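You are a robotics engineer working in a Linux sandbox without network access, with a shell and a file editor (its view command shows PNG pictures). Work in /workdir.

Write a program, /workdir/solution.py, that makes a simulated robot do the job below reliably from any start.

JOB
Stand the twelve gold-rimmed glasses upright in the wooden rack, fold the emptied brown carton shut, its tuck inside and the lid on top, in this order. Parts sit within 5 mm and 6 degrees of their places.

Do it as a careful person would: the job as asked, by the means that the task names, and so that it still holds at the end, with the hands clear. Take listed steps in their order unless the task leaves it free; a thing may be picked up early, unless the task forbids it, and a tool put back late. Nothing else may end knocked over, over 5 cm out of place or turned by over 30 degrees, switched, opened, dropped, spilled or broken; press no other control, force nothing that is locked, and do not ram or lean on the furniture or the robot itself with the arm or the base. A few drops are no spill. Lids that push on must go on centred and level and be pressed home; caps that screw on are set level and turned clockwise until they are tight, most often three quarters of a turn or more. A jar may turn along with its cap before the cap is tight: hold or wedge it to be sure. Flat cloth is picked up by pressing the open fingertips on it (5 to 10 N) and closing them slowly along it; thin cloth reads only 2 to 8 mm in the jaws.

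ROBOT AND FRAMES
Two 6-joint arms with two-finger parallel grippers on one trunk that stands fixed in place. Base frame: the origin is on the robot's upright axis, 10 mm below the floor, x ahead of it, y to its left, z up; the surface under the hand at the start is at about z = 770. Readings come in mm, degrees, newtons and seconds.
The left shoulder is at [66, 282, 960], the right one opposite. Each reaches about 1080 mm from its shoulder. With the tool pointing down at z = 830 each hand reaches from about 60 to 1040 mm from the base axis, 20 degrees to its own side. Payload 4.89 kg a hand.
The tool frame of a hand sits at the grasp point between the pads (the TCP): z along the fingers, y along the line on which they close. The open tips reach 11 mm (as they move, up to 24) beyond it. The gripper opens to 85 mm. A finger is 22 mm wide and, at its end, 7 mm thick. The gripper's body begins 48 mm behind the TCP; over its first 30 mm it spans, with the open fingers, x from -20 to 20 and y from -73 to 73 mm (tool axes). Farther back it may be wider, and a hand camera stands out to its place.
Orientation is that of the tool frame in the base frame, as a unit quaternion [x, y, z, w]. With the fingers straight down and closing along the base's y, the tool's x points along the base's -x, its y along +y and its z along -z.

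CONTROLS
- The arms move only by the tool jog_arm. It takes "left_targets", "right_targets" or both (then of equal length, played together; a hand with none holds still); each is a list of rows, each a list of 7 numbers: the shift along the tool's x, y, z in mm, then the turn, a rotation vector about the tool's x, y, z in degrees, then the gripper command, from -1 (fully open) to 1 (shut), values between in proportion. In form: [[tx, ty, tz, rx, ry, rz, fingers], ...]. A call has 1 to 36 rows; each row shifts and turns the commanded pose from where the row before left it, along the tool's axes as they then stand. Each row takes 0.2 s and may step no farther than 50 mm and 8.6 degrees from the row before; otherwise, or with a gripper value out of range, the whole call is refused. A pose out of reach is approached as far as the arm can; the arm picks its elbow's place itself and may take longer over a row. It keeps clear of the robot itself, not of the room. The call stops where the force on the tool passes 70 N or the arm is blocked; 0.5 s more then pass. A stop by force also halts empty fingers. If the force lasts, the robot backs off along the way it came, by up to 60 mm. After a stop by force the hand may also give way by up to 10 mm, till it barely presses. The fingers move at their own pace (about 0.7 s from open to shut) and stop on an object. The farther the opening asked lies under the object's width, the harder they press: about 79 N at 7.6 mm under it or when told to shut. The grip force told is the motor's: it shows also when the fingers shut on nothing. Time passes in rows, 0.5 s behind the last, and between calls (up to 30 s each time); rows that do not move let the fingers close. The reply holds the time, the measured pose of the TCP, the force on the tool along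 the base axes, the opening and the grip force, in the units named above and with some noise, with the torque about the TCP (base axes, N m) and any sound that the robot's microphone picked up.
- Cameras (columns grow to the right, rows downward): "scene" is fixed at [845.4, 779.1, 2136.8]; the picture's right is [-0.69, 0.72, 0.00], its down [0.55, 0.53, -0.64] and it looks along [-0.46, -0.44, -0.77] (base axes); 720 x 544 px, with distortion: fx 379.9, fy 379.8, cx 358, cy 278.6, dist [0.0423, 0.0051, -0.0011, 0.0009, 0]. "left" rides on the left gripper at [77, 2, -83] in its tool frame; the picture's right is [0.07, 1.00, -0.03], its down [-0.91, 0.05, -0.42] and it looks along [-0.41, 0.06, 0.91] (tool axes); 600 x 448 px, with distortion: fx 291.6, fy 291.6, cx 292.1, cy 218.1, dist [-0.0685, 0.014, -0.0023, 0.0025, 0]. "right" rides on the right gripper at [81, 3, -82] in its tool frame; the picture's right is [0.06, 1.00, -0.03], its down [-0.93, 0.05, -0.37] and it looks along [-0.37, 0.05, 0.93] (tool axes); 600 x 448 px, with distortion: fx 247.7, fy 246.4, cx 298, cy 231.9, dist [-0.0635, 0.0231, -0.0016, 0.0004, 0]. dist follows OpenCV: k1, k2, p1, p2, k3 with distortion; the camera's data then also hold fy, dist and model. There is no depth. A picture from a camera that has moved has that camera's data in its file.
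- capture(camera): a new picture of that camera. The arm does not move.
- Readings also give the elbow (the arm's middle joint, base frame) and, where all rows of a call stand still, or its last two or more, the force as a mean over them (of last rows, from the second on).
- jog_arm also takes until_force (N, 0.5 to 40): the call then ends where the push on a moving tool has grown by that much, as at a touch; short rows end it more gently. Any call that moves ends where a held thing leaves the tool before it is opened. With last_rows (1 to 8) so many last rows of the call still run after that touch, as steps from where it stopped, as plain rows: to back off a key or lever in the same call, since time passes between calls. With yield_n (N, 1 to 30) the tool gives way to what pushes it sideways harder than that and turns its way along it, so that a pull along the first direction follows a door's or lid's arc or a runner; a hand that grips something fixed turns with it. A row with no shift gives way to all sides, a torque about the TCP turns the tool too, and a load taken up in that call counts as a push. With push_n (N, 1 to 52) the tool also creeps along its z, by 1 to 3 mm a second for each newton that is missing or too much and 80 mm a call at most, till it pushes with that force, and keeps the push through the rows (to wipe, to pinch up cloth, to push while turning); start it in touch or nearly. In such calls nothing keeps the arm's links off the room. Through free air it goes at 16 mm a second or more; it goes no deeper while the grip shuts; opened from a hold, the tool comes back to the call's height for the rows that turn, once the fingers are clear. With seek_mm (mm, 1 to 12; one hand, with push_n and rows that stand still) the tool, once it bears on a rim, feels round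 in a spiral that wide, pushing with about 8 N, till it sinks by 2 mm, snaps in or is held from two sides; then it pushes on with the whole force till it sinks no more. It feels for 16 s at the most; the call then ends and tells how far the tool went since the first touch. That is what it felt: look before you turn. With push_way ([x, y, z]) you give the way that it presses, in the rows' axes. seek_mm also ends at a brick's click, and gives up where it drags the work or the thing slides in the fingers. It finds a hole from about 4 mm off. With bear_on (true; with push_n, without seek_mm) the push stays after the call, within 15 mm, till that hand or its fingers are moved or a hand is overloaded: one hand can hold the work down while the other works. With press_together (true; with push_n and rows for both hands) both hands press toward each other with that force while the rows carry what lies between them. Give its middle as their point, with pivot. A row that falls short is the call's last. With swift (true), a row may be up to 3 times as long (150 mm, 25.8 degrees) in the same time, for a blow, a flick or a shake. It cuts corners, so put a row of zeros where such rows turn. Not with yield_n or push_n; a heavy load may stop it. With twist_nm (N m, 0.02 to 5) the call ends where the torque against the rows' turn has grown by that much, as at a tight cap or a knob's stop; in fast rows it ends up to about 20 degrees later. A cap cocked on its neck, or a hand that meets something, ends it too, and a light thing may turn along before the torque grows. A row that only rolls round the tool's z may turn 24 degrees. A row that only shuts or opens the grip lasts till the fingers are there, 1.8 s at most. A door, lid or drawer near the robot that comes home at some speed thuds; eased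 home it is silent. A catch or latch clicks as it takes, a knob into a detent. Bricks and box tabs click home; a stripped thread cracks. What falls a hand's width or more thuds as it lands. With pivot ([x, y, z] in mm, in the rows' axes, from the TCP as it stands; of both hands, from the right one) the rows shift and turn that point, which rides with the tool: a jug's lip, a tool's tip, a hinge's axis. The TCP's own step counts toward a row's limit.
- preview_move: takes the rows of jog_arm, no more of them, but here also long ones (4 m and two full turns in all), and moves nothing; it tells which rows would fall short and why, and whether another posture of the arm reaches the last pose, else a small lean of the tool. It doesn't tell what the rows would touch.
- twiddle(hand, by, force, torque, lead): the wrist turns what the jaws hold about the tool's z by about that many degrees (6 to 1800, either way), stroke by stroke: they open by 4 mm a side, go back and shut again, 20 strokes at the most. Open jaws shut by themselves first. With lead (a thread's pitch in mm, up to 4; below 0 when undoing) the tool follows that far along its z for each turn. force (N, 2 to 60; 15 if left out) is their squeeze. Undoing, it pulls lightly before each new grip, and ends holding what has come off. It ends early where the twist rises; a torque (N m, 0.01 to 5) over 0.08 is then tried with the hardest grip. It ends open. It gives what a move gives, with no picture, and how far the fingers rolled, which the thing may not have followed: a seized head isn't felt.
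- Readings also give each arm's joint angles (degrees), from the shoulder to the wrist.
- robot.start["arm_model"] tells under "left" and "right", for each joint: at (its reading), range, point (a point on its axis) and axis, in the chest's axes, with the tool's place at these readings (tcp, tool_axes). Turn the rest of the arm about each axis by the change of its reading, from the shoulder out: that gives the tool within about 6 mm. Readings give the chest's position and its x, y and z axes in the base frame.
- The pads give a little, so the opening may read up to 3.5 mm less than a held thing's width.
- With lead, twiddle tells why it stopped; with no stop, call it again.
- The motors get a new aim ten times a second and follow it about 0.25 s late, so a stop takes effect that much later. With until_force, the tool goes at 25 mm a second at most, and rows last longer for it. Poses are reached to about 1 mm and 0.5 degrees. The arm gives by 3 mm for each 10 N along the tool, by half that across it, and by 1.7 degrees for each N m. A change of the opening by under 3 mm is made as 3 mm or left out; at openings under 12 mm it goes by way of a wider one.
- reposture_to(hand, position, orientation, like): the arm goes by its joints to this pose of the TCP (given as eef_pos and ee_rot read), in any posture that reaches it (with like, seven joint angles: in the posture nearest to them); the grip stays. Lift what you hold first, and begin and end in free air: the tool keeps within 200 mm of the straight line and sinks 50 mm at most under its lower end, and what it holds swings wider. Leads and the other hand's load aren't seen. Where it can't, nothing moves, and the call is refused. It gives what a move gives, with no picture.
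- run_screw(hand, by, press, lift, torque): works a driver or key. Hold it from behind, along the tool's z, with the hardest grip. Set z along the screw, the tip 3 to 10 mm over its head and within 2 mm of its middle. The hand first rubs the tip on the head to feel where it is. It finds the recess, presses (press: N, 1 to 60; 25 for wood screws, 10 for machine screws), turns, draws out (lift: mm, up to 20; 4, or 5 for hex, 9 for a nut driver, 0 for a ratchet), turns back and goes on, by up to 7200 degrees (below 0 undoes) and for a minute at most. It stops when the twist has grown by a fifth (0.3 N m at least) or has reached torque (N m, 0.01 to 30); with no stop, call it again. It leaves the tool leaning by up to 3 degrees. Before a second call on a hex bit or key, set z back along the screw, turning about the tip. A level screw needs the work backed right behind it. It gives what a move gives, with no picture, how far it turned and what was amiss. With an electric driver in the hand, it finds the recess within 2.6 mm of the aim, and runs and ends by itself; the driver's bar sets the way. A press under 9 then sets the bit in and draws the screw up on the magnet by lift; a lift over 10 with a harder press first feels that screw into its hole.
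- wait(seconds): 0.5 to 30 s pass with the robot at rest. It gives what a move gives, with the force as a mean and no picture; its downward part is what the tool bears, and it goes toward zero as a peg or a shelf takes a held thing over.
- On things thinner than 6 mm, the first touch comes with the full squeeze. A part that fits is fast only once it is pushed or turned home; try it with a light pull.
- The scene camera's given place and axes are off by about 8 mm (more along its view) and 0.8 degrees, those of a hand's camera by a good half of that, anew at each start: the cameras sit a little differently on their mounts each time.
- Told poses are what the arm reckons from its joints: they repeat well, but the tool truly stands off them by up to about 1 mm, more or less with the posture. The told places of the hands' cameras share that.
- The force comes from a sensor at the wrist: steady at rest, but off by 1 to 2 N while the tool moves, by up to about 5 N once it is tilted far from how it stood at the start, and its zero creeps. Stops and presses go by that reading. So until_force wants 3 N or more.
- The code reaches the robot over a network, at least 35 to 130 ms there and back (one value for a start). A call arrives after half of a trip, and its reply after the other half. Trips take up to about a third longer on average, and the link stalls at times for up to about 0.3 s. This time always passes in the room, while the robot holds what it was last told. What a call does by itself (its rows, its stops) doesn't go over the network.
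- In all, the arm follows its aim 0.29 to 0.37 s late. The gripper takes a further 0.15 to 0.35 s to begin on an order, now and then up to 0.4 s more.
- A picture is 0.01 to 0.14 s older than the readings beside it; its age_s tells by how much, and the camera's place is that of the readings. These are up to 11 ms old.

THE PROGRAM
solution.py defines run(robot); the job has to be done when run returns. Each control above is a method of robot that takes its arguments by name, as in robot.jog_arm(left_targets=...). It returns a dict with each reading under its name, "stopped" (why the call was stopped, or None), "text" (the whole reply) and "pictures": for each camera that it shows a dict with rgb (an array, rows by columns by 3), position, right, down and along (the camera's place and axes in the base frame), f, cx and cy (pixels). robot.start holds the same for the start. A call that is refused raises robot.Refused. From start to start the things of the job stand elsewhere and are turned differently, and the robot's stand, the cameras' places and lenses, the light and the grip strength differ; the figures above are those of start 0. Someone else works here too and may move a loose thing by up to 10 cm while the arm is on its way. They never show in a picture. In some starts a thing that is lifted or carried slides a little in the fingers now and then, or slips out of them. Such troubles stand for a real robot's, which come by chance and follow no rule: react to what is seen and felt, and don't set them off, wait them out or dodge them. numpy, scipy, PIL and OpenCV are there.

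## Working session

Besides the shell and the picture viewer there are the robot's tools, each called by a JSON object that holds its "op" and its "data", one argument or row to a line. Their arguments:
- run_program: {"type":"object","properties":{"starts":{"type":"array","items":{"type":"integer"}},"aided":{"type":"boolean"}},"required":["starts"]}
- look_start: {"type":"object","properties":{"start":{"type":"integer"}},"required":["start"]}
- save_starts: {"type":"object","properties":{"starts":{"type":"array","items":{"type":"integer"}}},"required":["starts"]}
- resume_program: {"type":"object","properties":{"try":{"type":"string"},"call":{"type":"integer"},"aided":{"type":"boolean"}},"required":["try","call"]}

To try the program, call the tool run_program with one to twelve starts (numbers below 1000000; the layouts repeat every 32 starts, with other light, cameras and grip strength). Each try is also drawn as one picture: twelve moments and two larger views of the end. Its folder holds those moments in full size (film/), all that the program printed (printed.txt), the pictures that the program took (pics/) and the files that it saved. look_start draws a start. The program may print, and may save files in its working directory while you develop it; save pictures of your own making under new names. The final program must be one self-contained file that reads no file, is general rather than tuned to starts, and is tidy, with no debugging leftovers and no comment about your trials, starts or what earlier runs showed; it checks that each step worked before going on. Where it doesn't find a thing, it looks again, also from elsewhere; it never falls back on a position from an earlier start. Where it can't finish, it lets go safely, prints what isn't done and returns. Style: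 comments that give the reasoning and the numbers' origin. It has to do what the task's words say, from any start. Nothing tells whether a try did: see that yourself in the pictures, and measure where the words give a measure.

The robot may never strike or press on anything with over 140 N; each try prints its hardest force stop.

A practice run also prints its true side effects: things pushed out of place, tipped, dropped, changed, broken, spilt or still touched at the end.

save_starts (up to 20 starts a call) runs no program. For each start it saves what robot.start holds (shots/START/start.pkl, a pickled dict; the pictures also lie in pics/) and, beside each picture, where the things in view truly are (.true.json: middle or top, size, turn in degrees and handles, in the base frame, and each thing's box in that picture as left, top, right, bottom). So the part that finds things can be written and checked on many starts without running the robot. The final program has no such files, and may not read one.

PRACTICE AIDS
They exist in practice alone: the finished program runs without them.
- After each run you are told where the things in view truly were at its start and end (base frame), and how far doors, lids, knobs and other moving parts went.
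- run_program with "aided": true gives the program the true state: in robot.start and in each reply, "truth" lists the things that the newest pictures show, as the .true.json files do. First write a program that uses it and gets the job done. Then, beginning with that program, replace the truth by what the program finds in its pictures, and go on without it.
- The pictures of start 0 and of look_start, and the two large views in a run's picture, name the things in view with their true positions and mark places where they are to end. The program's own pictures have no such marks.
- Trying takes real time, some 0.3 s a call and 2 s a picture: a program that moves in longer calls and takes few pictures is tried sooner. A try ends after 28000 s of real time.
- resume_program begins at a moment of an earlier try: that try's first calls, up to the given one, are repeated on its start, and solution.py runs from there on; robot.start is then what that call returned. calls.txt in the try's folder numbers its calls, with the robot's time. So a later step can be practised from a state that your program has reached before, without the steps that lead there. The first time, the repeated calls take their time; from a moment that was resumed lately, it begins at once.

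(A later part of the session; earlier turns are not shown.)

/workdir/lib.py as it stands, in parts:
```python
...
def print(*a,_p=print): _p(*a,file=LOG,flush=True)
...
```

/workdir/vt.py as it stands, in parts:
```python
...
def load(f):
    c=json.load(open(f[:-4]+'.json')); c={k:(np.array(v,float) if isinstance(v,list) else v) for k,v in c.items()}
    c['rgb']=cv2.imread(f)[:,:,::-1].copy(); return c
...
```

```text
truly, at the start (base frame, mm): wooden glass rack middle [756.0, -96.0, 768.0], turned -104.0 degrees; gold-rimmed shot glass middle [897.0, 255.0, 794.0], turned -99.0 degrees; gold-rimmed shot glass middle [889.0, 201.0, 794.0], turned -99.0 degrees; gold-rimmed shot glass middle [880.0, 147.0, 794.0], turned -99.0 degrees; gold-rimmed shot glass middle [871.0, 92.0, 794.0], turned -99.0 degrees; gold-rimmed shot glass middle [841.0, 264.0, 794.0], turned -99.0 degrees; gold-rimmed shot glass middle [833.0, 210.0, 794.0], turned -99.0 degrees; gold-rimmed shot glass middle [824.0, 156.0, 794.0], turned -99.0 degrees; gold-rimmed shot glass middle [815.0, 101.0, 794.0], turned -99.0 degrees; gold-rimmed shot glass middle [785.0, 273.0, 794.0], turned -99.0 degrees; gold-rimmed shot glass middle [777.0, 219.0, 794.0], turned -99.0 degrees; gold-rimmed shot glass middle [768.0, 164.0, 794.0], turned -99.0 degrees; gold-rimmed shot glass middle [759.0, 110.0, 794.0], turned -99.0 degrees; brown carton middle [828.0, 183.0, 793.0], turned -99.0 degrees; kitchen scale tare button middle [609.0, 425.0, 777.0], slid to -0.0 (shut 0.0, open 2.0); brown carton slotted tuck middle [624.0, 215.0, 771.0], turned to 40.0 degrees (shut 0.0, open 80.0)
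truly, at the end (base frame, mm): wooden glass rack middle [756.0, -96.0, 768.0], turned -103.0 degrees; gold-rimmed shot glass middle [584.0, -160.0, 792.0], turned -10.0 degrees; gold-rimmed shot glass middle [734.0, -193.0, 801.0], turned 40.0 degrees; gold-rimmed shot glass middle [668.0, -178.0, 801.0], turned -99.0 degrees; gold-rimmed shot glass middle [601.0, -91.0, 792.0], turned 126.0 degrees; gold-rimmed shot glass middle [796.0, -209.0, 801.0], turned 36.0 degrees; gold-rimmed shot glass middle [779.0, 1.0, 801.0], turned -99.0 degrees; gold-rimmed shot glass middle [814.0, -142.0, 801.0], turned 41.0 degrees; gold-rimmed shot glass middle [683.0, -113.0, 801.0], turned -99.0 degrees; gold-rimmed shot glass middle [699.0, -47.0, 801.0], turned -99.0 degrees; gold-rimmed shot glass middle [830.0, -78.0, 801.0], turned 37.0 degrees; gold-rimmed shot glass middle [715.0, 16.0, 801.0], turned -98.0 degrees; gold-rimmed shot glass middle [844.0, -15.0, 801.0], turned 46.0 degrees; brown carton middle [616.0, 196.0, 793.0], turned -91.0 degrees; measuring jug middle [969.0, -104.0, 830.0], turned -111.0 degrees; brown carton slotted tuck middle [414.0, 199.0, 797.0], turned to 1.7 degrees (shut 0.0, open 80.0)
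truly, parts that move: kitchen scale tare button slides from 0 (shut) to 2 (open) mm: -0 at the start, -0 to -0 on the way, -0 at the end; brown carton slotted tuck turns from 0 (shut) to 80 (open) degrees: 40 at the start, -1.4 to 40.2 on the way, 1.7 at the end; brown carton lid turns from 0 (shut) to 100 (open) degrees: 60 at the start, -0 to 60.6 on the way, -0 at the end; brown carton front wall turns from 0 (shut) to 90 (open) degrees: 90 at the start, 90 to 90 on the way, 90 at the end; brown carton back wall turns from 0 (shut) to 90 (open) degrees: 40.2 at the start, 40.2 to 42.3 on the way, 42.3 at the end; brown carton top flap turns from 0 (shut) to 100 (open) degrees: 87.1 at the start, -0 to 91.3 on the way, -0 at the end
Trouble: the rack did not come to rest
Trouble: the rack did not come to rest
Trouble: the rack did not come to rest
Trouble: the rack did not come to rest
Not done: 2 of the glasses are not in the rack; the carton is not shut

start 222: the program ran to its end; ended at 934 s after 402 calls; force stops 0; side effects: none; picture: runs/112_start222/film.png
truly, at the start (base frame, mm): wooden glass rack middle [838.0, -19.0, 761.0], turned -75.0 degrees; gold-rimmed shot glass middle [914.0, 323.0, 784.0], turned -101.0 degrees; gold-rimmed shot glass middle [905.0, 275.0, 784.0], turned -101.0 degrees; gold-rimmed shot glass middle [896.0, 227.0, 784.0], turned -101.0 degrees; gold-rimmed shot glass middle [887.0, 180.0, 784.0], turned -101.0 degrees; gold-rimmed shot glass middle [865.0, 332.0, 784.0], turned -101.0 degrees; gold-rimmed shot glass middle [856.0, 284.0, 784.0], turned -101.0 degrees; gold-rimmed shot glass middle [847.0, 237.0, 784.0], turned -101.0 degrees; gold-rimmed shot glass middle [838.0, 189.0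, 784.0], turned -101.0 degrees; gold-rimmed shot glass middle [816.0, 342.0, 784.0], turned -101.0 degrees; gold-rimmed shot glass middle [807.0, 294.0, 784.0], turned -101.0 degrees; gold-rimmed shot glass middle [798.0, 246.0, 784.0], turned -101.0 degrees; gold-rimmed shot glass middle [789.0, 198.0, 784.0], turned -101.0 degrees; brown carton middle [851.0, 261.0, 783.0], turned -101.0 degrees; kitchen scale tare button middle [651.0, 475.0, 772.0], slid to -0.0 (shut 0.0, open 2.0); brown carton slotted tuck middle [672.0, 294.0, 764.0], turned to 40.0 degrees (shut 0.0, open 80.0)
truly, at the end (base frame, mm): wooden glass rack middle [619.0, 213.0, 828.0], turned -1.0 degrees; gold-rimmed shot glass middle [531.0, 274.0, 857.0], turned -27.0 degrees; gold-rimmed shot glass middle [707.0, 153.0, 857.0], turned 140.0 degrees; gold-rimmed shot glass middle [647.0, 154.0, 857.0], turned -27.0 degrees; gold-rimmed shot glass middle [707.0, 213.0, 857.0], turned 140.0 degrees; gold-rimmed shot glass middle [592.0, 214.0, 857.0], turned 154.0 degrees; gold-rimmed shot glass middle [649.0, 214.0, 857.0], turned -11.0 degrees; gold-rimmed shot glass middle [709.0, 270.0, 857.0], turned 140.0 degrees; gold-rimmed shot glass middle [530.0, 216.0, 857.0], turned -27.0 degrees; gold-rimmed shot glass middle [588.0, 156.0, 857.0], turned -26.0 degrees; gold-rimmed shot glass middle [650.0, 273.0, 857.0], turned 139.0 degrees; gold-rimmed shot glass middle [530.0, 158.0, 857.0], turned -26.0 degrees; gold-rimmed shot glass middle [591.0, 273.0, 857.0], turned 137.0 degrees; brown carton middle [641.0, 254.0, 783.0], turned -91.0 degrees; brown carton top flap middle [588.0, 254.0, 817.0], turned to -0.0 degrees (shut 0.0, open 100.0); brown carton front wall middle [563.0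, 255.0, 785.0], turned to 0.4 degrees (shut 0.0, open 90.0)
truly, parts that move: kitchen scale tare button slides from 0 (shut) to 2 (open) mm: -0 at the start, -0 to -0 on the way, -0 at the end; brown carton slotted tuck turns from 0 (shut) to 80 (open) degrees: 40 at the start, -1.3 to 40.1 on the way, 0.8 at the end; brown carton lid turns from 0 (shut) to 100 (open) degrees: 60 at the start, -0 to 60.4 on the way, -0 at the end; brown carton top flap turns from 0 (shut) to 100 (open) degrees: 87 at the start, -0 to 91.5 on the way, -0 at the end; brown carton back wall turns from 0 (shut) to 90 (open) degrees: 40.1 at the start, 40.1 to 41.5 on the way, 41.5 at the end; brown carton front wall turns from 0 (shut) to 90 (open) degrees: 90 at the start, 0.4 to 90 on the way, 0.4 at the end
Done.
```

```bash
cd /workdir && ls runs | tail -15 && cat runs/112_start221/printed.txt && wc -l runs/112_start221/calls.txt && ls runs/112_start221 && wc -l src/*
```

```text
109_start165
110_start165
111_start165
112_start193
112_start197
112_start203
112_start206
112_start209
112_start212
112_start213
112_start216
112_start217
112_start220
112_start221
112_start222
Trouble: the rack did not come to rest
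Trouble: the rack did not come to rest
Trouble: the rack did not come to rest
Trouble: the rack did not come to rest
Not done: 2 of the glasses are not in the rack; the carton is not shut
372 runs/112_start221/calls.txt
calls.txt
film
film.png
pics
printed.txt
solution.py
   75 src/a_head.py
   97 src/b_models.py
  286 src/c_vision.py
  197 src/d_hands.py
  105 src/e_scene.py
  380 src/f_glasses.py
  136 src/g_carton.py
  273 src/h_job.py
   72 src/z_debug.py
 1621 total
```

```bash
cd /workdir && cat src/h_job.py
```

```text
# ------------------------------------------------------------------------------------- the job

MIDDLE = [(1, 1), (1, 2)]  # The wall between these pockets is the rack's only handle.


class Job:
    """The steps in their order. Each takes up from the state that is known, so it can follow a recovery."""

    def __init__(self, link):
        self.link, self.left, self.right = link, link.left, link.right
        self.scene = Scene(link)
        self.glasses = self.folder = self.fold_before = None
        self.shut = False  # Folded, and held so by the left hand or the rack.
        self.holding_lid = self.weighted = False

    def find(self):
        scene = self.scene
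        scene.survey()
        glasses = Glasses(scene)
        glasses.sort()
        shares = tuple(zip((self.left, self.right), glasses.shares(len(glasses.upright))))
        shift = self.nearer(lambda shift: all(hand.spare(at_height(glasses.seated(seat), glasses.clear()) + shift) > 0
                                              for hand, seats in shares for seat in seats))
        scene.home = Rack(scene.rack.place + shift, scene.rack.yaw, scene.size)
        # Folding needs room: the right wrist from the jug behind the rack, the left hand behind the
        # lid, where only the place that the lid has left is sure to be free.
        self.fold_before = min(scene.rack.place[0] - 40, scene.carton.place[0] - 130)
        self.glasses, self.folder = glasses, Folder(scene)

    def nearer(self, enough):
        """The shortest shift toward the robot, along the carton's side, that is enough."""
        for distance in range(0, 330, 10):
            shift = distance * rz(self.scene.carton.yaw) @ -X
            if enough(shift):
                break
        return shift

    def beside_rack(self, limit):
        """The shift sideways, up to a limit, that leaves 20 mm between the carton's track and the rack."""
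        carton = self.scene.carton
        room = -(carton.local(self.scene.rack.corners())[:, 1].max() + CARTON_HALF[1]) * carton.size
        return np.clip(20 - room, -limit, limit) * rz(carton.yaw) @ Y

    def take_rack(self):
        """Grips the rack with the right hand; glasses in its middle pockets wait on the table meanwhile."""
        scene, glasses, hand, rack = self.scene, self.glasses, self.right, self.scene.rack
        hand.rise(glasses.clear())
        for seat in sorted(glasses.racked & set(MIDDLE)):
            view = scene.approach(hand, rack, lambda: (glasses.seated(seat) + 75 * Z, rz(rack.yaw) @ DOWN, 3))
            glasses.racked.remove(seat)
            glasses.take_from_inside(hand, view, glasses.seated(seat))
            glasses.loose.append(glasses.put_down(hand))
        gap = 44 * rack.size
        scene.approach(hand, rack, lambda: (rack.at(140 * Z), rz(rack.yaw) @ DOWN, gap))
        hand.to(rack.at(RACK_TOP * Z) + (tip(gap) + 70) * Z, rz(rack.yaw) @ DOWN)
        if not hand.feel(-65 * Z, step=10):
            hand.feel(-22 * Z, step=2)
        if abs(hand.place[2] - tip(gap) - rack.at((RACK_TOP - POCKET_DEPTH) * Z)[2]) > 4:
            raise Trouble("the fingers did not get into the rack's pockets")
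        if abs(hand.by(2 * Z).grip(0) - 23.6 * rack.size) > 4:  # The wall's width at the pads' edges.
            hand.grip(gap)
            raise Trouble("the fingers missed the rack")
        hand.load = Load(hand, rack.place, Z, gap, "rack")

    def set_rack(self, goal):
        """Lowers the held rack to a place, until some 12 N show that it rests there, and lets go."""
        hand, rack = self.right, self.scene.rack
        tool = rz(goal.yaw) @ DOWN
        place = goal.place - tool @ hand.load.point
        hand.to(at_height(place, hand.place[2]), tool, step=10, swing=4).arrive()
        if not hand.feel(place - 10 * Z - hand.place, force=12, step=2) or abs(hand.place[2] - place[2]) > 4:
            raise Trouble("the rack did not come to rest")
        hand.release()
        hand.rise(goal.place[2] + 140, step=15).go()
        rack.place, rack.yaw = goal.place.copy(), goal.yaw

    def draw_near(self, points):
        """Pulls the carton until the left hand can lift a glass at some points of it; returns whether it had to."""
        carton, height = self.scene.carton, self.glasses.clear() - 5

        def enough(shift):
            return all(self.left.spare(at_height(carton.at(point), height) + shift) > 0 for point in points)

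        if self.shut or enough(0):
            return False
        self.folder.pinch()
        self.folder.pull(self.nearer(enough) - 10 * X + self.beside_rack(40))
        self.left.to(*self.folder.pinching(0)).release()
        self.scene.locate(self.left, carton, DOWN)
        return True

    def rack_stray(self):
        """Works on a loose glass. One that lies too far back on the carton first rides nearer with it."""
        glasses, carton = self.glasses, self.scene.carton
        rim, axis = glasses.loose[-1]
        local = carton.local(rim + glasses.way_clear(rim, axis))
        if abs(local[1]) < CARTON_HALF[1] and self.draw_near([local + 50 * X]):  # Its foot may point away.
            glasses.loose.pop()
            glasses.look_for_one(self.left, carton.at(local))
            self.left.park().go()
        else:
            glasses.rack_loose()

    def bring_in_reach(self):
        scene, glasses = self.scene, self.glasses
        self.draw_near([cell(seat) for seat in glasses.upright + glasses.upturned])
        if scene.moved(scene.rack, scene.home) > 9 and not self.weighted:
            self.left.park().go()
            self.take_rack()
            self.right.by(8 * Z, step=2)
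            self.set_rack(scene.home)
            self.right.park().go()

    def unpack(self):
        glasses = self.glasses
        for _ in range(len(SEATS) - len(glasses.racked) + 5):  # A stray glass may have to be shifted first.
            if glasses.missing():
                raise Trouble("a glass was not found")
            if len(glasses.racked) == len(SEATS):
                return
            if glasses.loose:
                self.rack_stray()
                continue
            self.bring_in_reach()
            if glasses.upright:
                glasses.rack_upright()
            else:
                glasses.rack_upturned()
        raise Trouble("a glass could not be got hold of")

    def rack_on_lid(self):
        """The rack as it is to stand: across the carton, 10 mm beside the left hand's fingers."""
        carton = self.scene.carton
        place = carton.at([-20, LID_HOLD - RACK_HALF[0] - 20 / carton.size, LID_TOP])
        return Rack(place, carton.yaw + 90, carton.size)

    def fold(self):
        carton, folder = self.scene.carton, self.folder

        def enough(shift):
            shift = shift + self.beside_rack(120)
            poses = ((self.right, self.rack_on_lid().at([0, -31, 150]), DOWN),
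                     (self.left, *folder.pinching(RAISED)), (self.left, *folder.behind_lid(WIDE_OPEN)))
            return carton.place[0] + shift[0] < self.fold_before and all(
                hand.spare(place + shift, tool) > (0 if hand is self.right else 30) for hand, place, tool in poses)

        folder.pinch()
        # The right hand only gets under a front that doesn't point left, so the pull also turns it.
        carton.yaw = max(carton.yaw, 0)
        folder.pull(self.nearer(enough) + self.beside_rack(120))
        folder.raise_front()
        folder.fold_flap()
        folder.fold_lid()
        self.shut = self.holding_lid = True

    def weigh_down(self):
        """Stands the rack on the lid. It turns 80 mm nearer, clear of the jug, and comes in from the side."""
        hand, carton, goal = self.right, self.scene.carton, self.rack_on_lid()
        self.take_rack()
        hand.by(12 * Z, step=3).rise(goal.place[2] + hand.load.point[2] + 22, step=8)
        hand.by(80 * rz(carton.yaw) @ -X, step=10).to(hand.place, rz(goal.yaw) @ DOWN, swing=4)
        hand.to(carton.at(carton.local(hand.place) * [1, 0, 1] + carton.local(goal.place) * Y), step=10)
        self.set_rack(goal)
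        self.weighted = True

    def leave_lid(self):
        way = rz(self.scene.carton.yaw)
        self.holding_lid = False
        self.left.by(way @ [0, 10, 20], step=4).by(way @ [0, 70, 40]).park().go()

    def work(self):
        if not self.glasses:
            self.find()
        glasses = self.glasses
        if not self.shut:
            self.unpack()
            self.fold()
        if not self.weighted:
            self.weigh_down()
        if self.holding_lid:
            while glasses.loose and glasses.loose[-1][1][2] > STANDING:
                glasses.rack_loose()
            self.leave_lid()
        self.unpack()
        glasses.count_racked()
        if glasses.missing():
            raise Trouble("not all glasses stand in the rack")
        self.shut = self.folder.stays_shut()

    def free(self, hand):
        """Puts down what a hand holds and takes it out of the way."""
        hand.rows = []
        hand.settle()
        if hand.holds() and hand.load.name == "glass":
            self.glasses.put_down(hand)
        elif hand.holds() and hand.load.name == "rack":
            hand.by(8 * Z, step=2)
            self.set_rack(self.scene.home)
        else:
            if hand.load:
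                hand.release()
            with contextlib.suppress(OutOfReach):
                hand.by(-40 * hand.tool[:, 2], step=10).go()
        hand.park().go()

    def free_hands(self):
        """Frees both hands, an empty one first; one that holds the lid stays."""
        hands = [self.right] if self.holding_lid else [self.right, self.left]
        hemmed_in = []
        for hand in sorted(hands, key=lambda hand: (hand.holds(), hand is not self.link.moved_last)):
            try:
                self.free(hand)
            except Trouble:
                hemmed_in.append(hand)
        for hand in hemmed_in:  # The other arm has made way by now.
            self.free(hand)

    def recover(self):
        """Frees the hands and finds out anew where everything is, beginning where a glass was last."""
        scene, glasses = self.scene, self.glasses
        last = self.link.moved_last.measured()[0]
        self.free_hands()
        if not glasses:
            return
        glasses.loose = []
        glasses.count_racked()
        if not self.shut:
            scene.locate(self.left, scene.carton, DOWN)
            while glasses.missing() > 0 and glasses.search_cells():
                pass
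            self.left.park().go()
        for area in (last, scene.yard()[0], *scene.carton.at(np.outer((-40, 190, -260), X)), scene.home.at(-60 * Y)):
            hand = self.left if area[1] > 0 and not self.holding_lid else self.right
            if glasses.missing() > 0:
                while glasses.look_for_one(hand, area) and glasses.missing() > 0:
                    pass
                hand.park().go()
        if glasses.missing():
            raise Trouble("a glass was not found")

    def undone(self):
        """What is left of the job, in words."""
        left = len(SEATS) - (len(self.glasses.racked) if self.glasses else 0)
        parts = [f"{left} of the glasses are not in the rack"] if left else []
        return parts if self.shut and self.weighted else parts + ["the carton is not shut"]

    def give_up(self):
        if self.holding_lid:
            with contextlib.suppress(Trouble):
                self.free(self.right)
            with contextlib.suppress(Trouble):
                self.leave_lid()
        with contextlib.suppress(Trouble):
            self.free_hands()


def run(robot):
    """Does the job; after a trouble it takes stock and goes on, unless it is the fourth at the same stage."""
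    job = Job(Link(robot))
    stages = []
    while True:
        try:
            if stages:
                job.recover()
            job.work()
            break
        except Trouble as trouble:
            print("Trouble:", trouble)
            stages.append(job.undone())
            if stages.count(stages[-1]) == 4:
                job.give_up()
                break
    print("Not done: " + "; ".join(job.undone()) if job.undone() else "Done.")
```

```bash
cd /workdir && cat src/a_head.py src/b_models.py src/d_hands.py
```

```text
"""Stands twelve shot glasses from their carton in the rack, then folds the carton shut.

1. The hand cameras find rack and carton by their outlines; several views give their size, the
   table's height and how each camera sits on its mount.
2. The left hand racks the upright glasses, holding them from inside. It hands the upturned ones
   to the right hand, which turns them over.
3. Both hands fold the carton: front wall and flap with the tuck inside, then the lid on top.
4. The card has no catch and springs open when let go, so the rack is stood on the lid as a weight.

Units are mm, degrees and newtons. A thing's own axes are u (away from the robot), v (to the left)
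and w (up from what it stands on). Its measures are those at size 1, taken from camera views and by
touch; the size that is found, the same for all three kinds of things, scales them.
"""
import contextlib
import copy
import itertools
import re

import cv2
import numpy as np
from scipy import fft
from scipy.ndimage import gaussian_filter1d
from scipy.optimize import least_squares
from scipy.spatial.distance import cdist
from scipy.spatial.transform import Rotation

X, Y, Z = np.eye(3)
DOWN = np.diag([-1.0, 1, -1])  # Fingers down, closing along the base's y.
TABLE = 770  # As told, to within 2 cm: it only starts the search.


class Trouble(Exception):
    """A step has not worked."""


class OutOfReach(Trouble):
    """The arm has fallen short of a pose."""


def unit(v):
    v = np.asarray(v, float)
    return v / np.linalg.norm(v, axis=-1, keepdims=True)


def apart(a, b):
    """The distance between two points, seen from above."""
    return np.hypot(a[0] - b[0], a[1] - b[1])


def at_height(point, z):
    return np.array([point[0], point[1], z])


def turn(vector):
    return Rotation.from_rotvec(vector, degrees=True).as_matrix()


def ry(angle):
    return turn(angle * Y)


def rz(angle):
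    return turn(angle * Z)


def around(count, axis=Z):
    """Points on the unit circle round an axis."""
    first = unit(np.cross(axis, [0.8, 0.36, 0.48]))  # Any direction along which no axis lies.
    a = np.linspace(0, 2 * np.pi, count, endpoint=False)[:, None]
    return np.cos(a) * first + np.sin(a) * np.cross(axis, first)


def tip(gap):
    """How far the fingertips reach past the TCP: 11 mm open, 24 mm shut, on 57.5 mm links."""
    return np.sqrt(57.5**2 - (gap / 2 - 5.5) ** 2) - 33
# ---------------------------------------------------------------------------------- the things

SEATS = list(itertools.product(range(3), range(4)))  # Row and column of a cell or a pocket.
GLASS_HEIGHT, GLASS_RIM, GLASS_FOOT = 63.3, 45.8, 39.0  # The foot's width is taken 11 mm up.
RACK_HALF, RACK_TOP, POCKET_DEPTH = (96.6, 127.5), 18.0, 10.0
CARTON_HALF, CARTON_TOP, CELL_WIDTH = (81.5, 103.6), 65.3, 51.3
FRONT_WALL, FLAP, BACK_WALL, LID = 66.0, 53.0, 68.0, 124.0  # From crease to crease.
FLAP_TOP, LID_TOP = 69.0, 71.0  # Heights when shut.


def pocket(seat):
    """The middle of a pocket's mouth, in the rack's axes."""
    return np.array([61.8 * (seat[0] - 1), 61.8 * (seat[1] - 1.5), RACK_TOP])


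def cell(seat):
    """The top of a glass in a cell, in the carton's axes; it is level with the dividers."""
    return np.array([52.8 * (seat[0] - 1), CELL_WIDTH * (seat[1] - 1.5), CARTON_TOP])


def glass_outline():
    """Points on the foot's edge, the rim and both sides of a glass seen along y, and short strokes along them."""
    foot, rim = np.array([18.5, 0, -31]), np.array([22.7, 0, 31])
    circles = np.array([rz(angle) @ end for end in (foot, rim) for angle in range(15, 360, 30)])
    side, rise = np.linspace(foot, rim, 9)[1::2], np.tile((rim - foot) / 4, (4, 1))
    return (np.vstack([circles, side, side @ rz(180)]),
            np.vstack([np.radians(30) * np.cross(Z, circles), rise, rise @ rz(180)]))


GLASS_POINTS, GLASS_STROKES = glass_outline()
# What an edge, a gold line and a step to bluer count for on the foot, the rim and the two sides.
GLASS_CUES = np.repeat(np.float32([[1, 0, 0], [1, 2, 0], [1, 0, 1.2], [1, 0, -1.2]]), [12, 12, 4, 4], 0)


def stroke(start, end, height):
    """Points 5 mm apart on a level line, and their normals, to the left of it."""
    a, b = np.array([*start, height], float), np.array([*end, height], float)
    points = np.linspace(a, b, int(np.linalg.norm(b - a) / 5) + 1)[1:-1]
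    return points, np.tile(np.cross(Z, unit(b - a)), (len(points), 1))


class Thing:
    """Something that stands level and is known by the outline of its top."""

    def __init__(self, place, yaw, size):
        self.place, self.yaw, self.size = np.array(place, float), yaw, size

    def at(self, local):
        return self.place + self.size * np.asarray(local, float) @ rz(self.yaw).T

    def local(self, point):
        return (point - self.place) @ rz(self.yaw) / self.size

    def corners(self):
        return self.at([[i * self.half[0], j * self.half[1], 0] for i in (-1, 1) for j in (-1, 1)])

    def covers(self, points):
        return np.all(np.abs(self.local(points)[..., :2]) < self.half, -1)

    def edges(self):
        return self.at(self.points), self.normals @ rz(self.yaw).T


def rectangle(half, height):
    """Four strokes with their normals inward."""
    corners = np.array([(-1, -1), (1, -1), (1, 1), (-1, 1)]) * half
    return [stroke(corners[k - 1], corners[k], height) for k in range(4)]


def rack_outline():
    """The board's edge and the pockets' mouths; the normals point to the paler side, the board."""
    mouths = [(pocket(seat) + 21.1 * around(20), around(20)) for seat in SEATS]
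    return map(np.vstack, zip(*rectangle(RACK_HALF, RACK_TOP), *mouths))


def carton_outline():
    """The pale cut edges of walls and dividers. Rows 0 and 1 have no divider between them."""
    parts = [stroke((-79, CELL_WIDTH * k), (79, CELL_WIDTH * k), CARTON_TOP) for k in range(-2, 3)]
    for u, columns in ((-79, (0, 2, 3)), (26, (0, 1, 2, 3)), (78.6, (0, 1, 3))):
        parts += [stroke((u, CELL_WIDTH * (j - 2)), (u, CELL_WIDTH * (j - 1)), CARTON_TOP) for j in columns]
    return map(np.vstack, zip(*parts))


class Rack(Thing):
    name, half, top, ridged = "rack", RACK_HALF, RACK_TOP, False
    points, normals = rack_outline()


class Carton(Thing):
    name, half, top, ridged = "carton", CARTON_HALF, CARTON_TOP, True
    points, normals = carton_outline()


class ShutCarton(Thing):
    name, half, top, ridged = "shut carton", CARTON_HALF, (FLAP_TOP + LID_TOP) / 2, False
    points, normals = map(np.vstack, zip(*rectangle(half, top)))
    front = normals[:, 0] > 0.5
# -------------------------------------------------------------------------------------- moving

# The corners of the shut fingertips, in the tool's axes.
FINGERTIPS = np.array([[i * x, j * y, z] for x, y, z in ((11, 6.5, 24), (7.5, 13.5, 18))
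                       for i in (-1, 1) for j in (-1, 1)])


def angles(tool):
    """An orientation as its lean from straight down (about x and y) and its twist.

    Moves that are straight in these angles never wind the wrist past its half turn.
    """
    axis = np.cross(-Z, tool[:, 2])
    sine = np.linalg.norm(axis)
    lean = axis / max(sine, 1e-9) * np.degrees(np.arctan2(sine, -tool[2, 2]))
    twist = turn(-lean) @ tool @ DOWN.T
    return np.array([lean[0], lean[1], np.degrees(np.arctan2(twist[1, 0], twist[0, 0]))])


def oriented(lean_x, lean_y, twist):
    return turn([lean_x, lean_y, 0]) @ rz(twist) @ DOWN


def leaning(heading, lean):
    """Fingers that point down and toward a heading, with the camera on their upper side."""
    return rz(heading + 180) @ ry(lean) @ DOWN


class Load:
    """What a hand holds: a point and an axis of it in the tool's axes, and the opening that frees it.

    For a glass these are the rim's middle and the way from foot to rim.
    """

    def __init__(self, hand, point, axis, free, name="glass"):
        place, tool = hand.measured()
        self.point, self.axis, self.free, self.name = (point - place) @ tool, axis @ tool, free, name

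    def slant(self):
        """The lean of the tool at which the axis points straight down."""
        return np.degrees(np.arctan2(-self.axis[0], self.axis[2]))


class Link:
    """The robot with its latest readings and its two hands."""

    def __init__(self, robot):
        self.robot, self.reply = robot, dict(robot.start)
        self.left = Hand(self, "left", [500, 300, TABLE + 230], DOWN)
        self.right = Hand(self, "right", [420, -320, TABLE + 230], rz(-90) @ DOWN)
        self.moved_last = self.left

    def call(self, control, **arguments):
        try:
            self.reply.update(getattr(self.robot, control)(**arguments))
        except self.robot.Refused as refusal:
            raise Trouble(f"a move was refused: {refusal}") from refusal
        return self.reply


class Hand:
    """Gathers moves to poses in the base frame as rows, and plays them in as few calls as it can."""

    def __init__(self, link, side, *rest):
        self.link, self.side, self.rest = link, side, rest
        self.sense = 1 if side == "left" else -1  # The arms mirror each other, and so do their twists.
        self.rows, self.mount, self.load = [], np.zeros(6), None
        self.gap = float(self.read("finger_gap"))
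        self.settle()
        start = link.reply
        picture = start["pictures"][side]
        self.eye = (picture["position"] - self.place) @ self.tool
        self.lens = self.tool.T @ np.column_stack([picture[k] for k in ("right", "down", "along")])
        self.shoulder = np.add(start["chest position"], start["arm_model"][side]["point"][0])

    def read(self, name):
        return np.array(self.link.reply[f"{self.side}_{name}"], float)

    def measured(self):
        return self.read("eef_pos"), Rotation.from_quat(self.read("ee_rot")).as_matrix()

    def settle(self):
        """Plans on from the measured pose, which takes the arm's error out of short moves."""
        self.place, self.tool = self.measured()
        return self

    def spare(self, place, tool=DOWN):
        """By how much the arm is short of being stretched at a pose, less 12 mm to be safe.

        By the arm model, upper arm and forearm make 817 mm. The wrist lies 255 mm behind the TCP,
        133 mm beside their plane and 100 mm from their end, square to the tool.
        """
        wrist = place - 255 * tool[:, 2] - self.shoulder
        out = np.sqrt(wrist[:2] @ wrist[:2] - 133**2)
        offset = 100 * unit([-tool[2, 2], tool[:2, 2] @ unit(wrist[:2])])
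        return 817 - np.linalg.norm([out, wrist[2]] - offset) - 12

    def to(self, place, tool=None, gap=None, step=45, swing=8):
        """Adds a straight move, in rows of at most step mm and swing degrees."""
        self.gap = self.gap if gap is None else gap
        first, last = angles(self.tool), angles(self.tool if tool is None else tool)
        shift = place - self.place
        for count in itertools.count(max(1, int(np.ceil(np.linalg.norm(shift) / step)))):
            tools = [oriented(*a) for a in np.linspace(first, last, count + 1)]
            turns = Rotation.from_matrix([a.T @ b for a, b in zip(tools, tools[1:])]).as_rotvec(degrees=True)
            if np.linalg.norm(turns, axis=1).max() <= swing:
                break
        fingers = np.clip(1 - self.gap / 42.5, -1, 1)
        self.rows += [np.r_[shift @ a / count, b, fingers].tolist() for a, b in zip(tools, turns)]
        self.place, self.tool = self.place + shift, tools[-1]
        return self

    def by(self, shift, **how):
        return self.to(self.place + shift, **how)

    def rise(self, height, **how):
        return self.by(max(height - self.place[2], 0) * Z, **how)

    def over(self, place, height, tool=None, gap=None, step=45):
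        """Adds a move up to a height, and on that level to above a place."""
        return self.rise(height, step=step).to(at_height(place, height), tool, gap, step)

    def pause(self, rows=1):
        for _ in range(rows):
            self.to(self.place)
        return self

    def fingers(self, gap):
        return self.to(self.place, gap=gap)

    def park(self):
        return self.rise(TABLE + 170).to(*self.rest)

    def go(self, **options):
        """Plays the gathered rows. Returns whether a touch that was asked for ended them."""
        rows, self.rows, self.link.moved_last = self.rows, [], self
        for first in range(0, len(rows), 36):
            part = rows[first:first + 36]
            reply = self.link.call("jog_arm", **{f"{self.side}_targets": part}, **options)
            why = reply["stopped"] or ("a pose was out of reach" if "out of reach" in reply["text"] else "")
            if why:
                row = re.search(r"row (\d+)", why)
                self.gap = 42.5 * (1 - part[min(int(row[1]), len(part)) - 1 if row else -1][6])
                self.link.left.settle()  # A stop resets what both hands were told.
                self.link.right.settle()
                if "as much as was asked" in why:
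                    return True
                raise Trouble(why) if reply["stopped"] else OutOfReach(why)
        return False

    def arrive(self):
        self.go()
        return self.settle()

    def feel(self, shift, force=4, step=3):
        """Moves slowly until something is touched; returns whether it was."""
        self.go()
        return self.by(shift, step=step).go(until_force=force)

    def grip(self, gap):
        """Drives the fingers toward an opening; returns the one at which they stop."""
        self.fingers(gap).go()
        return float(self.read("finger_gap"))

    def holds(self):
        """Whether a load keeps the fingers short of the opening that they were told."""
        return self.load is not None and (self.read("finger_gap") - self.gap) * np.sign(self.load.free - self.gap) > 1

    def release(self):
        self.grip(self.load.free)
        self.load = None

    def bear_down(self, force):
        """Presses straight down, and goes on doing so until this hand is next moved."""
        self.go()
        self.pause(6).go(push_n=force, push_way=(-Z @ self.tool).tolist(), bear_on=True)

    def lowest(self):
        """The measured height of the shut fingertips."""
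        place, tool = self.measured()
        return place[2] + np.min(FINGERTIPS @ tool[2])

    def look(self):
        """Ends the gathered moves, in free air, and takes a picture once the hand is still."""
        if self.rows:
            self.pause().go()
        picture = self.link.call("capture", camera=self.side)["pictures"][self.side]
        self.settle()
        return View(picture, self.mount, self.place, self.tool, float(self.read("finger_gap")))

    def look_at(self, target, distance, tool):
        """Shows a point in the upper part of a picture, clear of the fingers, as nearly as the arm can."""
        place = target - tool @ (self.eye + distance * self.lens @ unit([0, -0.22, 1]))
        inward = unit(at_height(self.shoulder - place, 0))
        with contextlib.suppress(OutOfReach):
            self.to(place + max(20 - self.spare(place, tool), 0) * inward, tool).pause().go()
        return self.look()
```

```bash
cd /workdir && tail -75 runs/112_start221/calls.txt | cut -c1-260; ls runs/112_start221/pics | tail -20; cat pv.py
```

```text
298 658.3 s capture
299 660.1 s jog_arm
300 662.0 s jog_arm
301 664.5 s jog_arm
302 667.1 s jog_arm
303 669.0 s jog_arm
304 670.8 s jog_arm
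305 672.1 s jog_arm
306 674.1 s jog_arm
307 674.1 s capture
308 675.9 s jog_arm
309 677.9 s jog_arm
310 685.8 s jog_arm
311 693.7 s jog_arm
312 701.6 s jog_arm
313 703.6 s jog_arm
314 705.1 s jog_arm
315 709.0 s jog_arm
316 713.8 s jog_arm
317 721.7 s jog_arm
318 729.6 s jog_arm
319 737.5 s jog_arm
320 739.5 s jog_arm
321 742.1 s jog_arm
322 742.2 s capture
323 745.0 s jog_arm
324 745.1 s capture
325 746.3 s jog_arm
326 747.2 s jog_arm
327 749.3 s jog_arm
328 755.1 s jog_arm
329 760.8 s jog_arm
330 762.6 s jog_arm
331 763.9 s jog_arm
332 768.2 s jog_arm
333 768.3 s capture
334 769.5 s jog_arm
335 770.4 s jog_arm
336 772.5 s jog_arm
337 778.2 s jog_arm
338 784.0 s jog_arm
339 785.8 s jog_arm
340 788.0 s jog_arm
341 792.3 s jog_arm
342 792.4 s capture
343 793.4 s jog_arm
344 796.7 s jog_arm
345 799.4 s jog_arm
346 801.8 s jog_arm
347 809.7 s jog_arm
348 817.7 s jog_arm
349 820.8 s jog_arm
350 823.9 s jog_arm
351 831.4 s jog_arm
352 839.4 s jog_arm
353 842.0 s jog_arm
354 843.7 s jog_arm
355 846.1 s jog_arm
356 847.8 s jog_arm
357 850.2 s jog_arm
358 851.9 s jog_arm
359 854.3 s jog_arm
360 856.0 s jog_arm
361 858.4 s jog_arm
362 860.1 s jog_arm
363 862.4 s jog_arm
364 864.1 s jog_arm
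365 866.4 s jog_arm
366 871.4 s jog_arm
367 872.9 s jog_arm
368 874.1 s jog_arm
369 875.9 s jog_arm
370 878.1 s jog_arm
371 879.8 s jog_arm
372 882.1 s jog_arm
323_right.json
323_right.png
328_right.json
328_right.png
335_right.json
335_right.png
339_left.json
339_left.png
344_right.json
344_right.png
353_left.json
353_left.png
370_right.json
370_right.png
372_right.json
372_right.png
382_right.json
382_right.png
391_right.json
391_right.png
# usage: pv.py run first count cols width
import glob,cv2,numpy as np,sys
run,first,count,cols,w=sys.argv[1],*map(int,sys.argv[2:6])
num=lambda f:int(f.split('/')[-1].split('_')[0])
fs=[f for f in sorted(glob.glob(f'/workdir/runs/{run}/pics/*.png'),key=num) if num(f)>=first][:count]
ims=[]
for f in fs:
    im=cv2.imread(f); cv2.putText(im,f.split('/')[-1],(5,20),0,.6,(0,255,255),2); ims.append(cv2.resize(im,(w,w*448//600),interpolation=cv2.INTER_AREA))
while len(ims)%cols: ims.append(ims[0]*0)
cv2.imwrite('/workdir/v/a.png',np.vstack([np.hstack(ims[i:i+cols]) for i in range(0,len(ims),cols)]))
```

View /workdir/runs/112_start221/film.png

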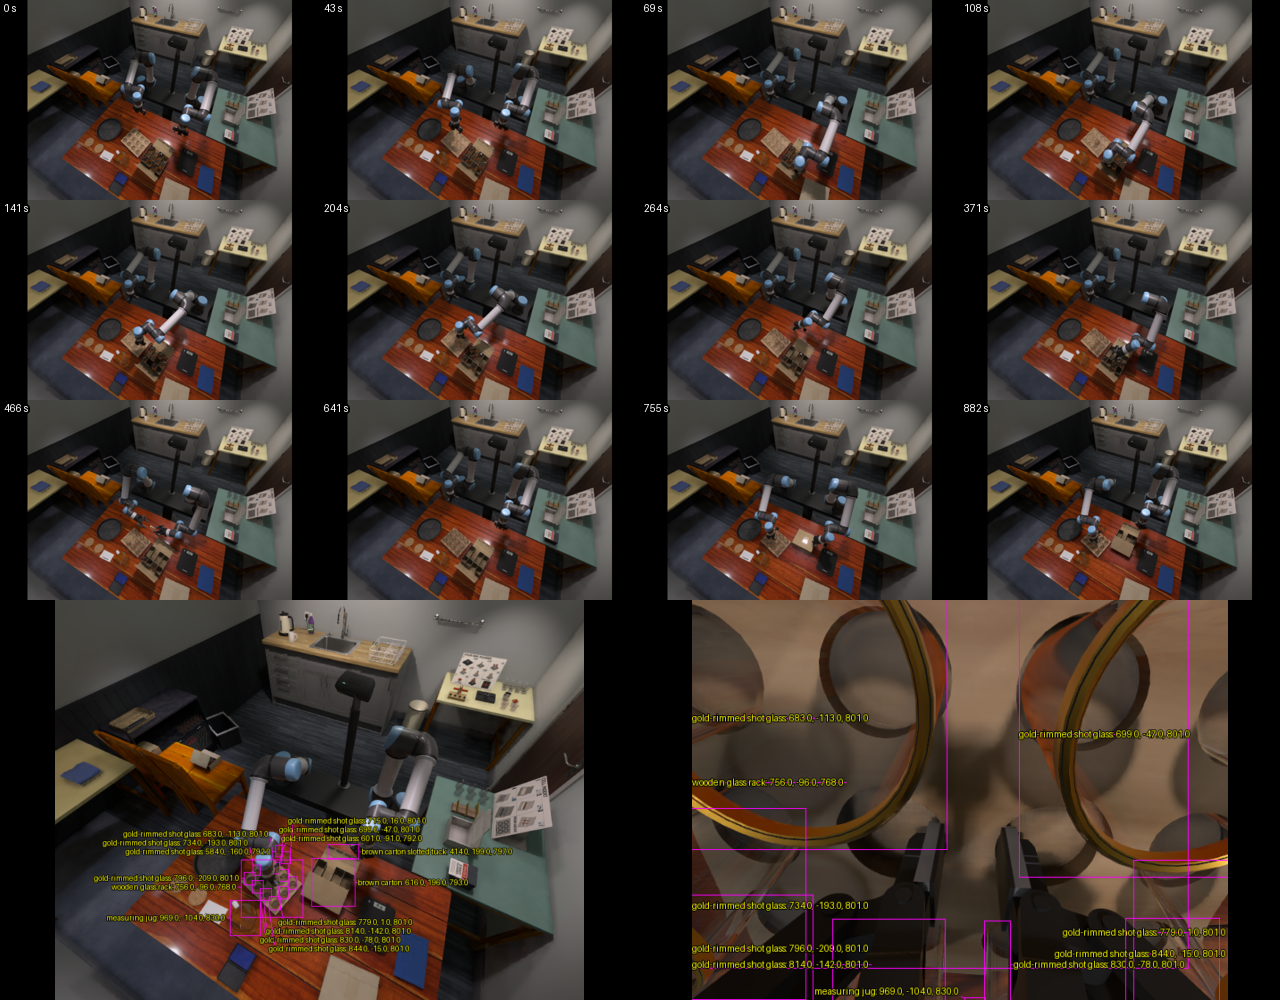

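```bash
cd /workdir && cp solution.py /tmp/final_112.py && cat > solution.py <<'EOF'
def run(robot):
    s = robot.start
    print(s["text"][:1500])
    for t in s.get("truth", []):
        print(t)
    r = robot.capture(camera="scene")
    for t in r.get("truth", []):
        if 'rack' in str(t) or 'carton' in str(t): print(t)
    r = robot.capture(camera="left")
    r = robot.capture(camera="right")
EOF
python3 - <<'EOF'
import json
for n in (382,391):
    print(n, json.load(open(f'/workdir/runs/112_start221/pics/{n}_right.json')))
EOF
```

```text
382 {'position': [687.8, -46.1, 984.9], 'right': [0.1731, 0.9844, -0.0314], 'down': [0.8687, -0.1376, 0.4759], 'along': [0.4642, -0.1097, -0.879], 'f': 302.7, 'cx': 305.4, 'cy': 222.1, 'fy': 302.8, 'dist': [-0.0725, 0.0148, 0.0013, -0.0018, 0], 'model': 'radial', 'age_s': 0.045}
391 {'position': [680.2, -78.2, 983.6], 'right': [0.1734, 0.9845, -0.0267], 'down': [0.8695, -0.1402, 0.4736], 'along': [0.4625, -0.1053, -0.8804], 'f': 302.7, 'cx': 305.4, 'cy': 222.1, 'fy': 302.8, 'dist': [-0.0725, 0.0148, 0.0013, -0.0018, 0], 'model': 'radial', 'age_s': 0.025}
```

{"op": "resume_program", "data": {
  "try": "112_start221",
  "call": 350,
  "aided": true
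}}

```text
start 221: the program ran to its end; ended at 824 s after 3 calls; force stops 0; side effects: dozen carton lid is still touched; glass rack is still touched; picture: runs/113_start221/film.png
truly, at the start (base frame, mm): wooden glass rack middle [756.0, -96.0, 768.0], turned -104.0 degrees; gold-rimmed shot glass middle [897.0, 255.0, 794.0], turned -99.0 degrees; gold-rimmed shot glass middle [889.0, 201.0, 794.0], turned -99.0 degrees; gold-rimmed shot glass middle [880.0, 147.0, 794.0], turned -99.0 degrees; gold-rimmed shot glass middle [871.0, 92.0, 794.0], turned -99.0 degrees; gold-rimmed shot glass middle [841.0, 264.0, 794.0], turned -99.0 degrees; gold-rimmed shot glass middle [833.0, 210.0, 794.0], turned -99.0 degrees; gold-rimmed shot glass middle [824.0, 156.0, 794.0], turned -99.0 degrees; gold-rimmed shot glass middle [815.0, 101.0, 794.0], turned -99.0 degrees; gold-rimmed shot glass middle [785.0, 273.0, 794.0], turned -99.0 degrees; gold-rimmed shot glass middle [777.0, 219.0, 794.0], turned -99.0 degrees; gold-rimmed shot glass middle [768.0, 164.0, 794.0], turned -99.0 degrees; gold-rimmed shot glass middle [759.0, 110.0, 794.0], turned -99.0 degrees; brown carton middle [828.0, 183.0, 793.0], turned -99.0 degrees; kitchen scale tare button middle [609.0, 425.0, 777.0], slid to -0.0 (shut 0.0, open 2.0); brown carton slotted tuck middle [624.0, 215.0, 771.0], turned to 40.0 degrees (shut 0.0, open 80.0)
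truly, at the end (base frame, mm): wooden glass rack middle [593.0, 152.0, 844.0], turned 0.0 degrees; gold-rimmed shot glass middle [584.0, -160.0, 792.0], turned -10.0 degrees; gold-rimmed shot glass middle [692.0, 152.0, 877.0], turned 143.0 degrees; gold-rimmed shot glass middle [693.0, 84.0, 877.0], turned 4.0 degrees; gold-rimmed shot glass middle [601.0, -91.0, 792.0], turned 126.0 degrees; gold-rimmed shot glass middle [694.0, 216.0, 877.0], turned 139.0 degrees; gold-rimmed shot glass middle [493.0, 152.0, 876.0], turned 4.0 degrees; gold-rimmed shot glass middle [624.0, 219.0, 877.0], turned 144.0 degrees; gold-rimmed shot glass middle [625.0, 84.0, 877.0], turned 4.0 degrees; gold-rimmed shot glass middle [558.0, 86.0, 877.0], turned 4.0 degrees; gold-rimmed shot glass middle [559.0, 220.0, 876.0], turned 140.0 degrees; gold-rimmed shot glass middle [494.0, 219.0, 876.0], turned 149.0 degrees; brown carton middle [617.0, 194.0, 793.0], turned -91.0 degrees; brown carton slotted tuck middle [585.0, 195.0, 820.0], turned to 1.7 degrees (shut 0.0, open 80.0); brown carton top flap middle [557.0, 195.0, 831.0], turned to -0.0 degrees (shut 0.0, open 100.0); brown carton lid middle [637.0, 194.0, 833.0], turned to -0.0 degrees (shut 0.0, open 100.0)
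truly, parts that move: kitchen scale tare button slides from 0 (shut) to 2 (open) mm: -0 at the start, -0 to -0 on the way, -0 at the end; brown carton slotted tuck turns from 0 (shut) to 80 (open) degrees: 40 at the start, -1.4 to 40.2 on the way, 1.7 at the end; brown carton lid turns from 0 (shut) to 100 (open) degrees: 60 at the start, -0 to 60.6 on the way, -0 at the end; brown carton front wall turns from 0 (shut) to 90 (open) degrees: 90 at the start, 90 to 90 on the way, 90 at the end; brown carton back wall turns from 0 (shut) to 90 (open) degrees: 40.2 at the start, 40.2 to 42.3 on the way, 42.3 at the end; brown carton top flap turns from 0 (shut) to 100 (open) degrees: 87.7 at the start, -0 to 91.3 on the way, -0 at the end
0], 'yaw': 126.0, 'tilt': 0, 'foot_top_z': [758.0, 826.0]}
{'name': 'gold-rimmed shot glass', 'centre': [694.0, 216.0, 877.0], 'size': [49.0, 49.0, 68.0], 'yaw': 139.0, 'tilt': 0, 'foot_top_z': [843.0, 911.0]}
{'name': 'gold-rimmed shot glass', 'centre': [493.0, 152.0, 876.0], 'size': [49.0, 49.0, 68.0], 'yaw': 4.0, 'tilt': 0, 'foot_top_z': [842.0, 910.0]}
{'name': 'gold-rimmed shot glass', 'centre': [624.0, 219.0, 877.0], 'size': [49.0, 49.0, 68.0], 'yaw': 144.0, 'tilt': 0, 'foot_top_z': [843.0, 911.0]}
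{'name': 'gold-rimmed shot glass', 'centre': [625.0, 84.0, 877.0], 'size': [49.0, 49.0, 68.0], 'yaw': 4.0, 'tilt': 0, 'foot_top_z': [843.0, 911.0]}
{'name': 'gold-rimmed shot glass', 'centre': [558.0, 86.0, 877.0], 'size': [49.0, 49.0, 68.0], 'yaw': 4.0, 'tilt': 0, 'foot_top_z': [843.0, 911.0]}
{'name': 'gold-rimmed shot glass', 'centre': [559.0, 220.0, 876.0], 'size': [49.0, 49.0, 68.0], 'yaw': 140.0, 'tilt': 0, 'foot_top_z': [842.0, 911.0]}
{'name': 'gold-rimmed shot glass', 'centre': [493.0, 87.0, 876.0], 'size': [49.0, 49.0, 68.0], 'yaw': 5.0, 'tilt': 0, 'foot_top_z': [842.0, 910.0]}
{'name': 'gold-rimmed shot glass', 'centre': [494.0, 219.0, 876.0], 'size': [49.0, 49.0, 68.0], 'yaw': 149.0, 'tilt': 0, 'foot_top_z': [842.0, 910.0]}
{'name': 'brown carton', 'centre': [617.0, 194.0, 793.0], 'size': [222.0, 175.0, 70.0], 'yaw': -91.0, 'tilt': 0, 'foot_top_z': [758.0, 828.0]}
{'name': 'brown carton slotted tuck', 'centre': [585.0, 195.0, 820.0], 'moves': 'turns', 'axis': [0.01, 1.0, 0.0], 'pivot': [586.0, 195.0, 831.0], 'now': 1.7, 'shut_open': [0.0, 80.0]}
{'name': 'brown carton top flap', 'centre': [557.0, 195.0, 831.0], 'handles': [[584.0, 195.0, 831.0]], 'moves': 'turns', 'axis': [-0.01, -1.0, 0.0], 'pivot': [529.0, 196.0, 830.0], 'now': -0.0, 'shut_open': [0.0, 100.0]}
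{'name': 'wooden glass rack', 'centre': [593.0, 152.0, 844.0], 'size': [274.0, 207.0, 19.0], 'yaw': 0.0, 'tilt': 0, 'foot_top_z': [834.0, 853.0]}
{'name': 'brown carton', 'centre': [617.0, 194.0, 793.0], 'size': [222.0, 175.0, 70.0], 'yaw': -91.0, 'tilt': 0, 'foot_top_z': [758.0, 828.0]}
{'name': 'brown carton slotted tuck', 'centre': [585.0, 195.0, 820.0], 'moves': 'turns', 'axis': [0.01, 1.0, 0.0], 'pivot': [586.0, 195.0, 831.0], 'now': 1.7, 'shut_open': [0.0, 80.0]}
{'name': 'brown carton top flap', 'centre': [557.0, 195.0, 831.0], 'handles': [[584.0, 195.0, 831.0]], 'moves': 'turns', 'axis': [-0.01, -1.0, 0.0], 'pivot': [529.0, 196.0, 830.0], 'now': -0.0, 'shut_open': [0.0, 100.0]}
```

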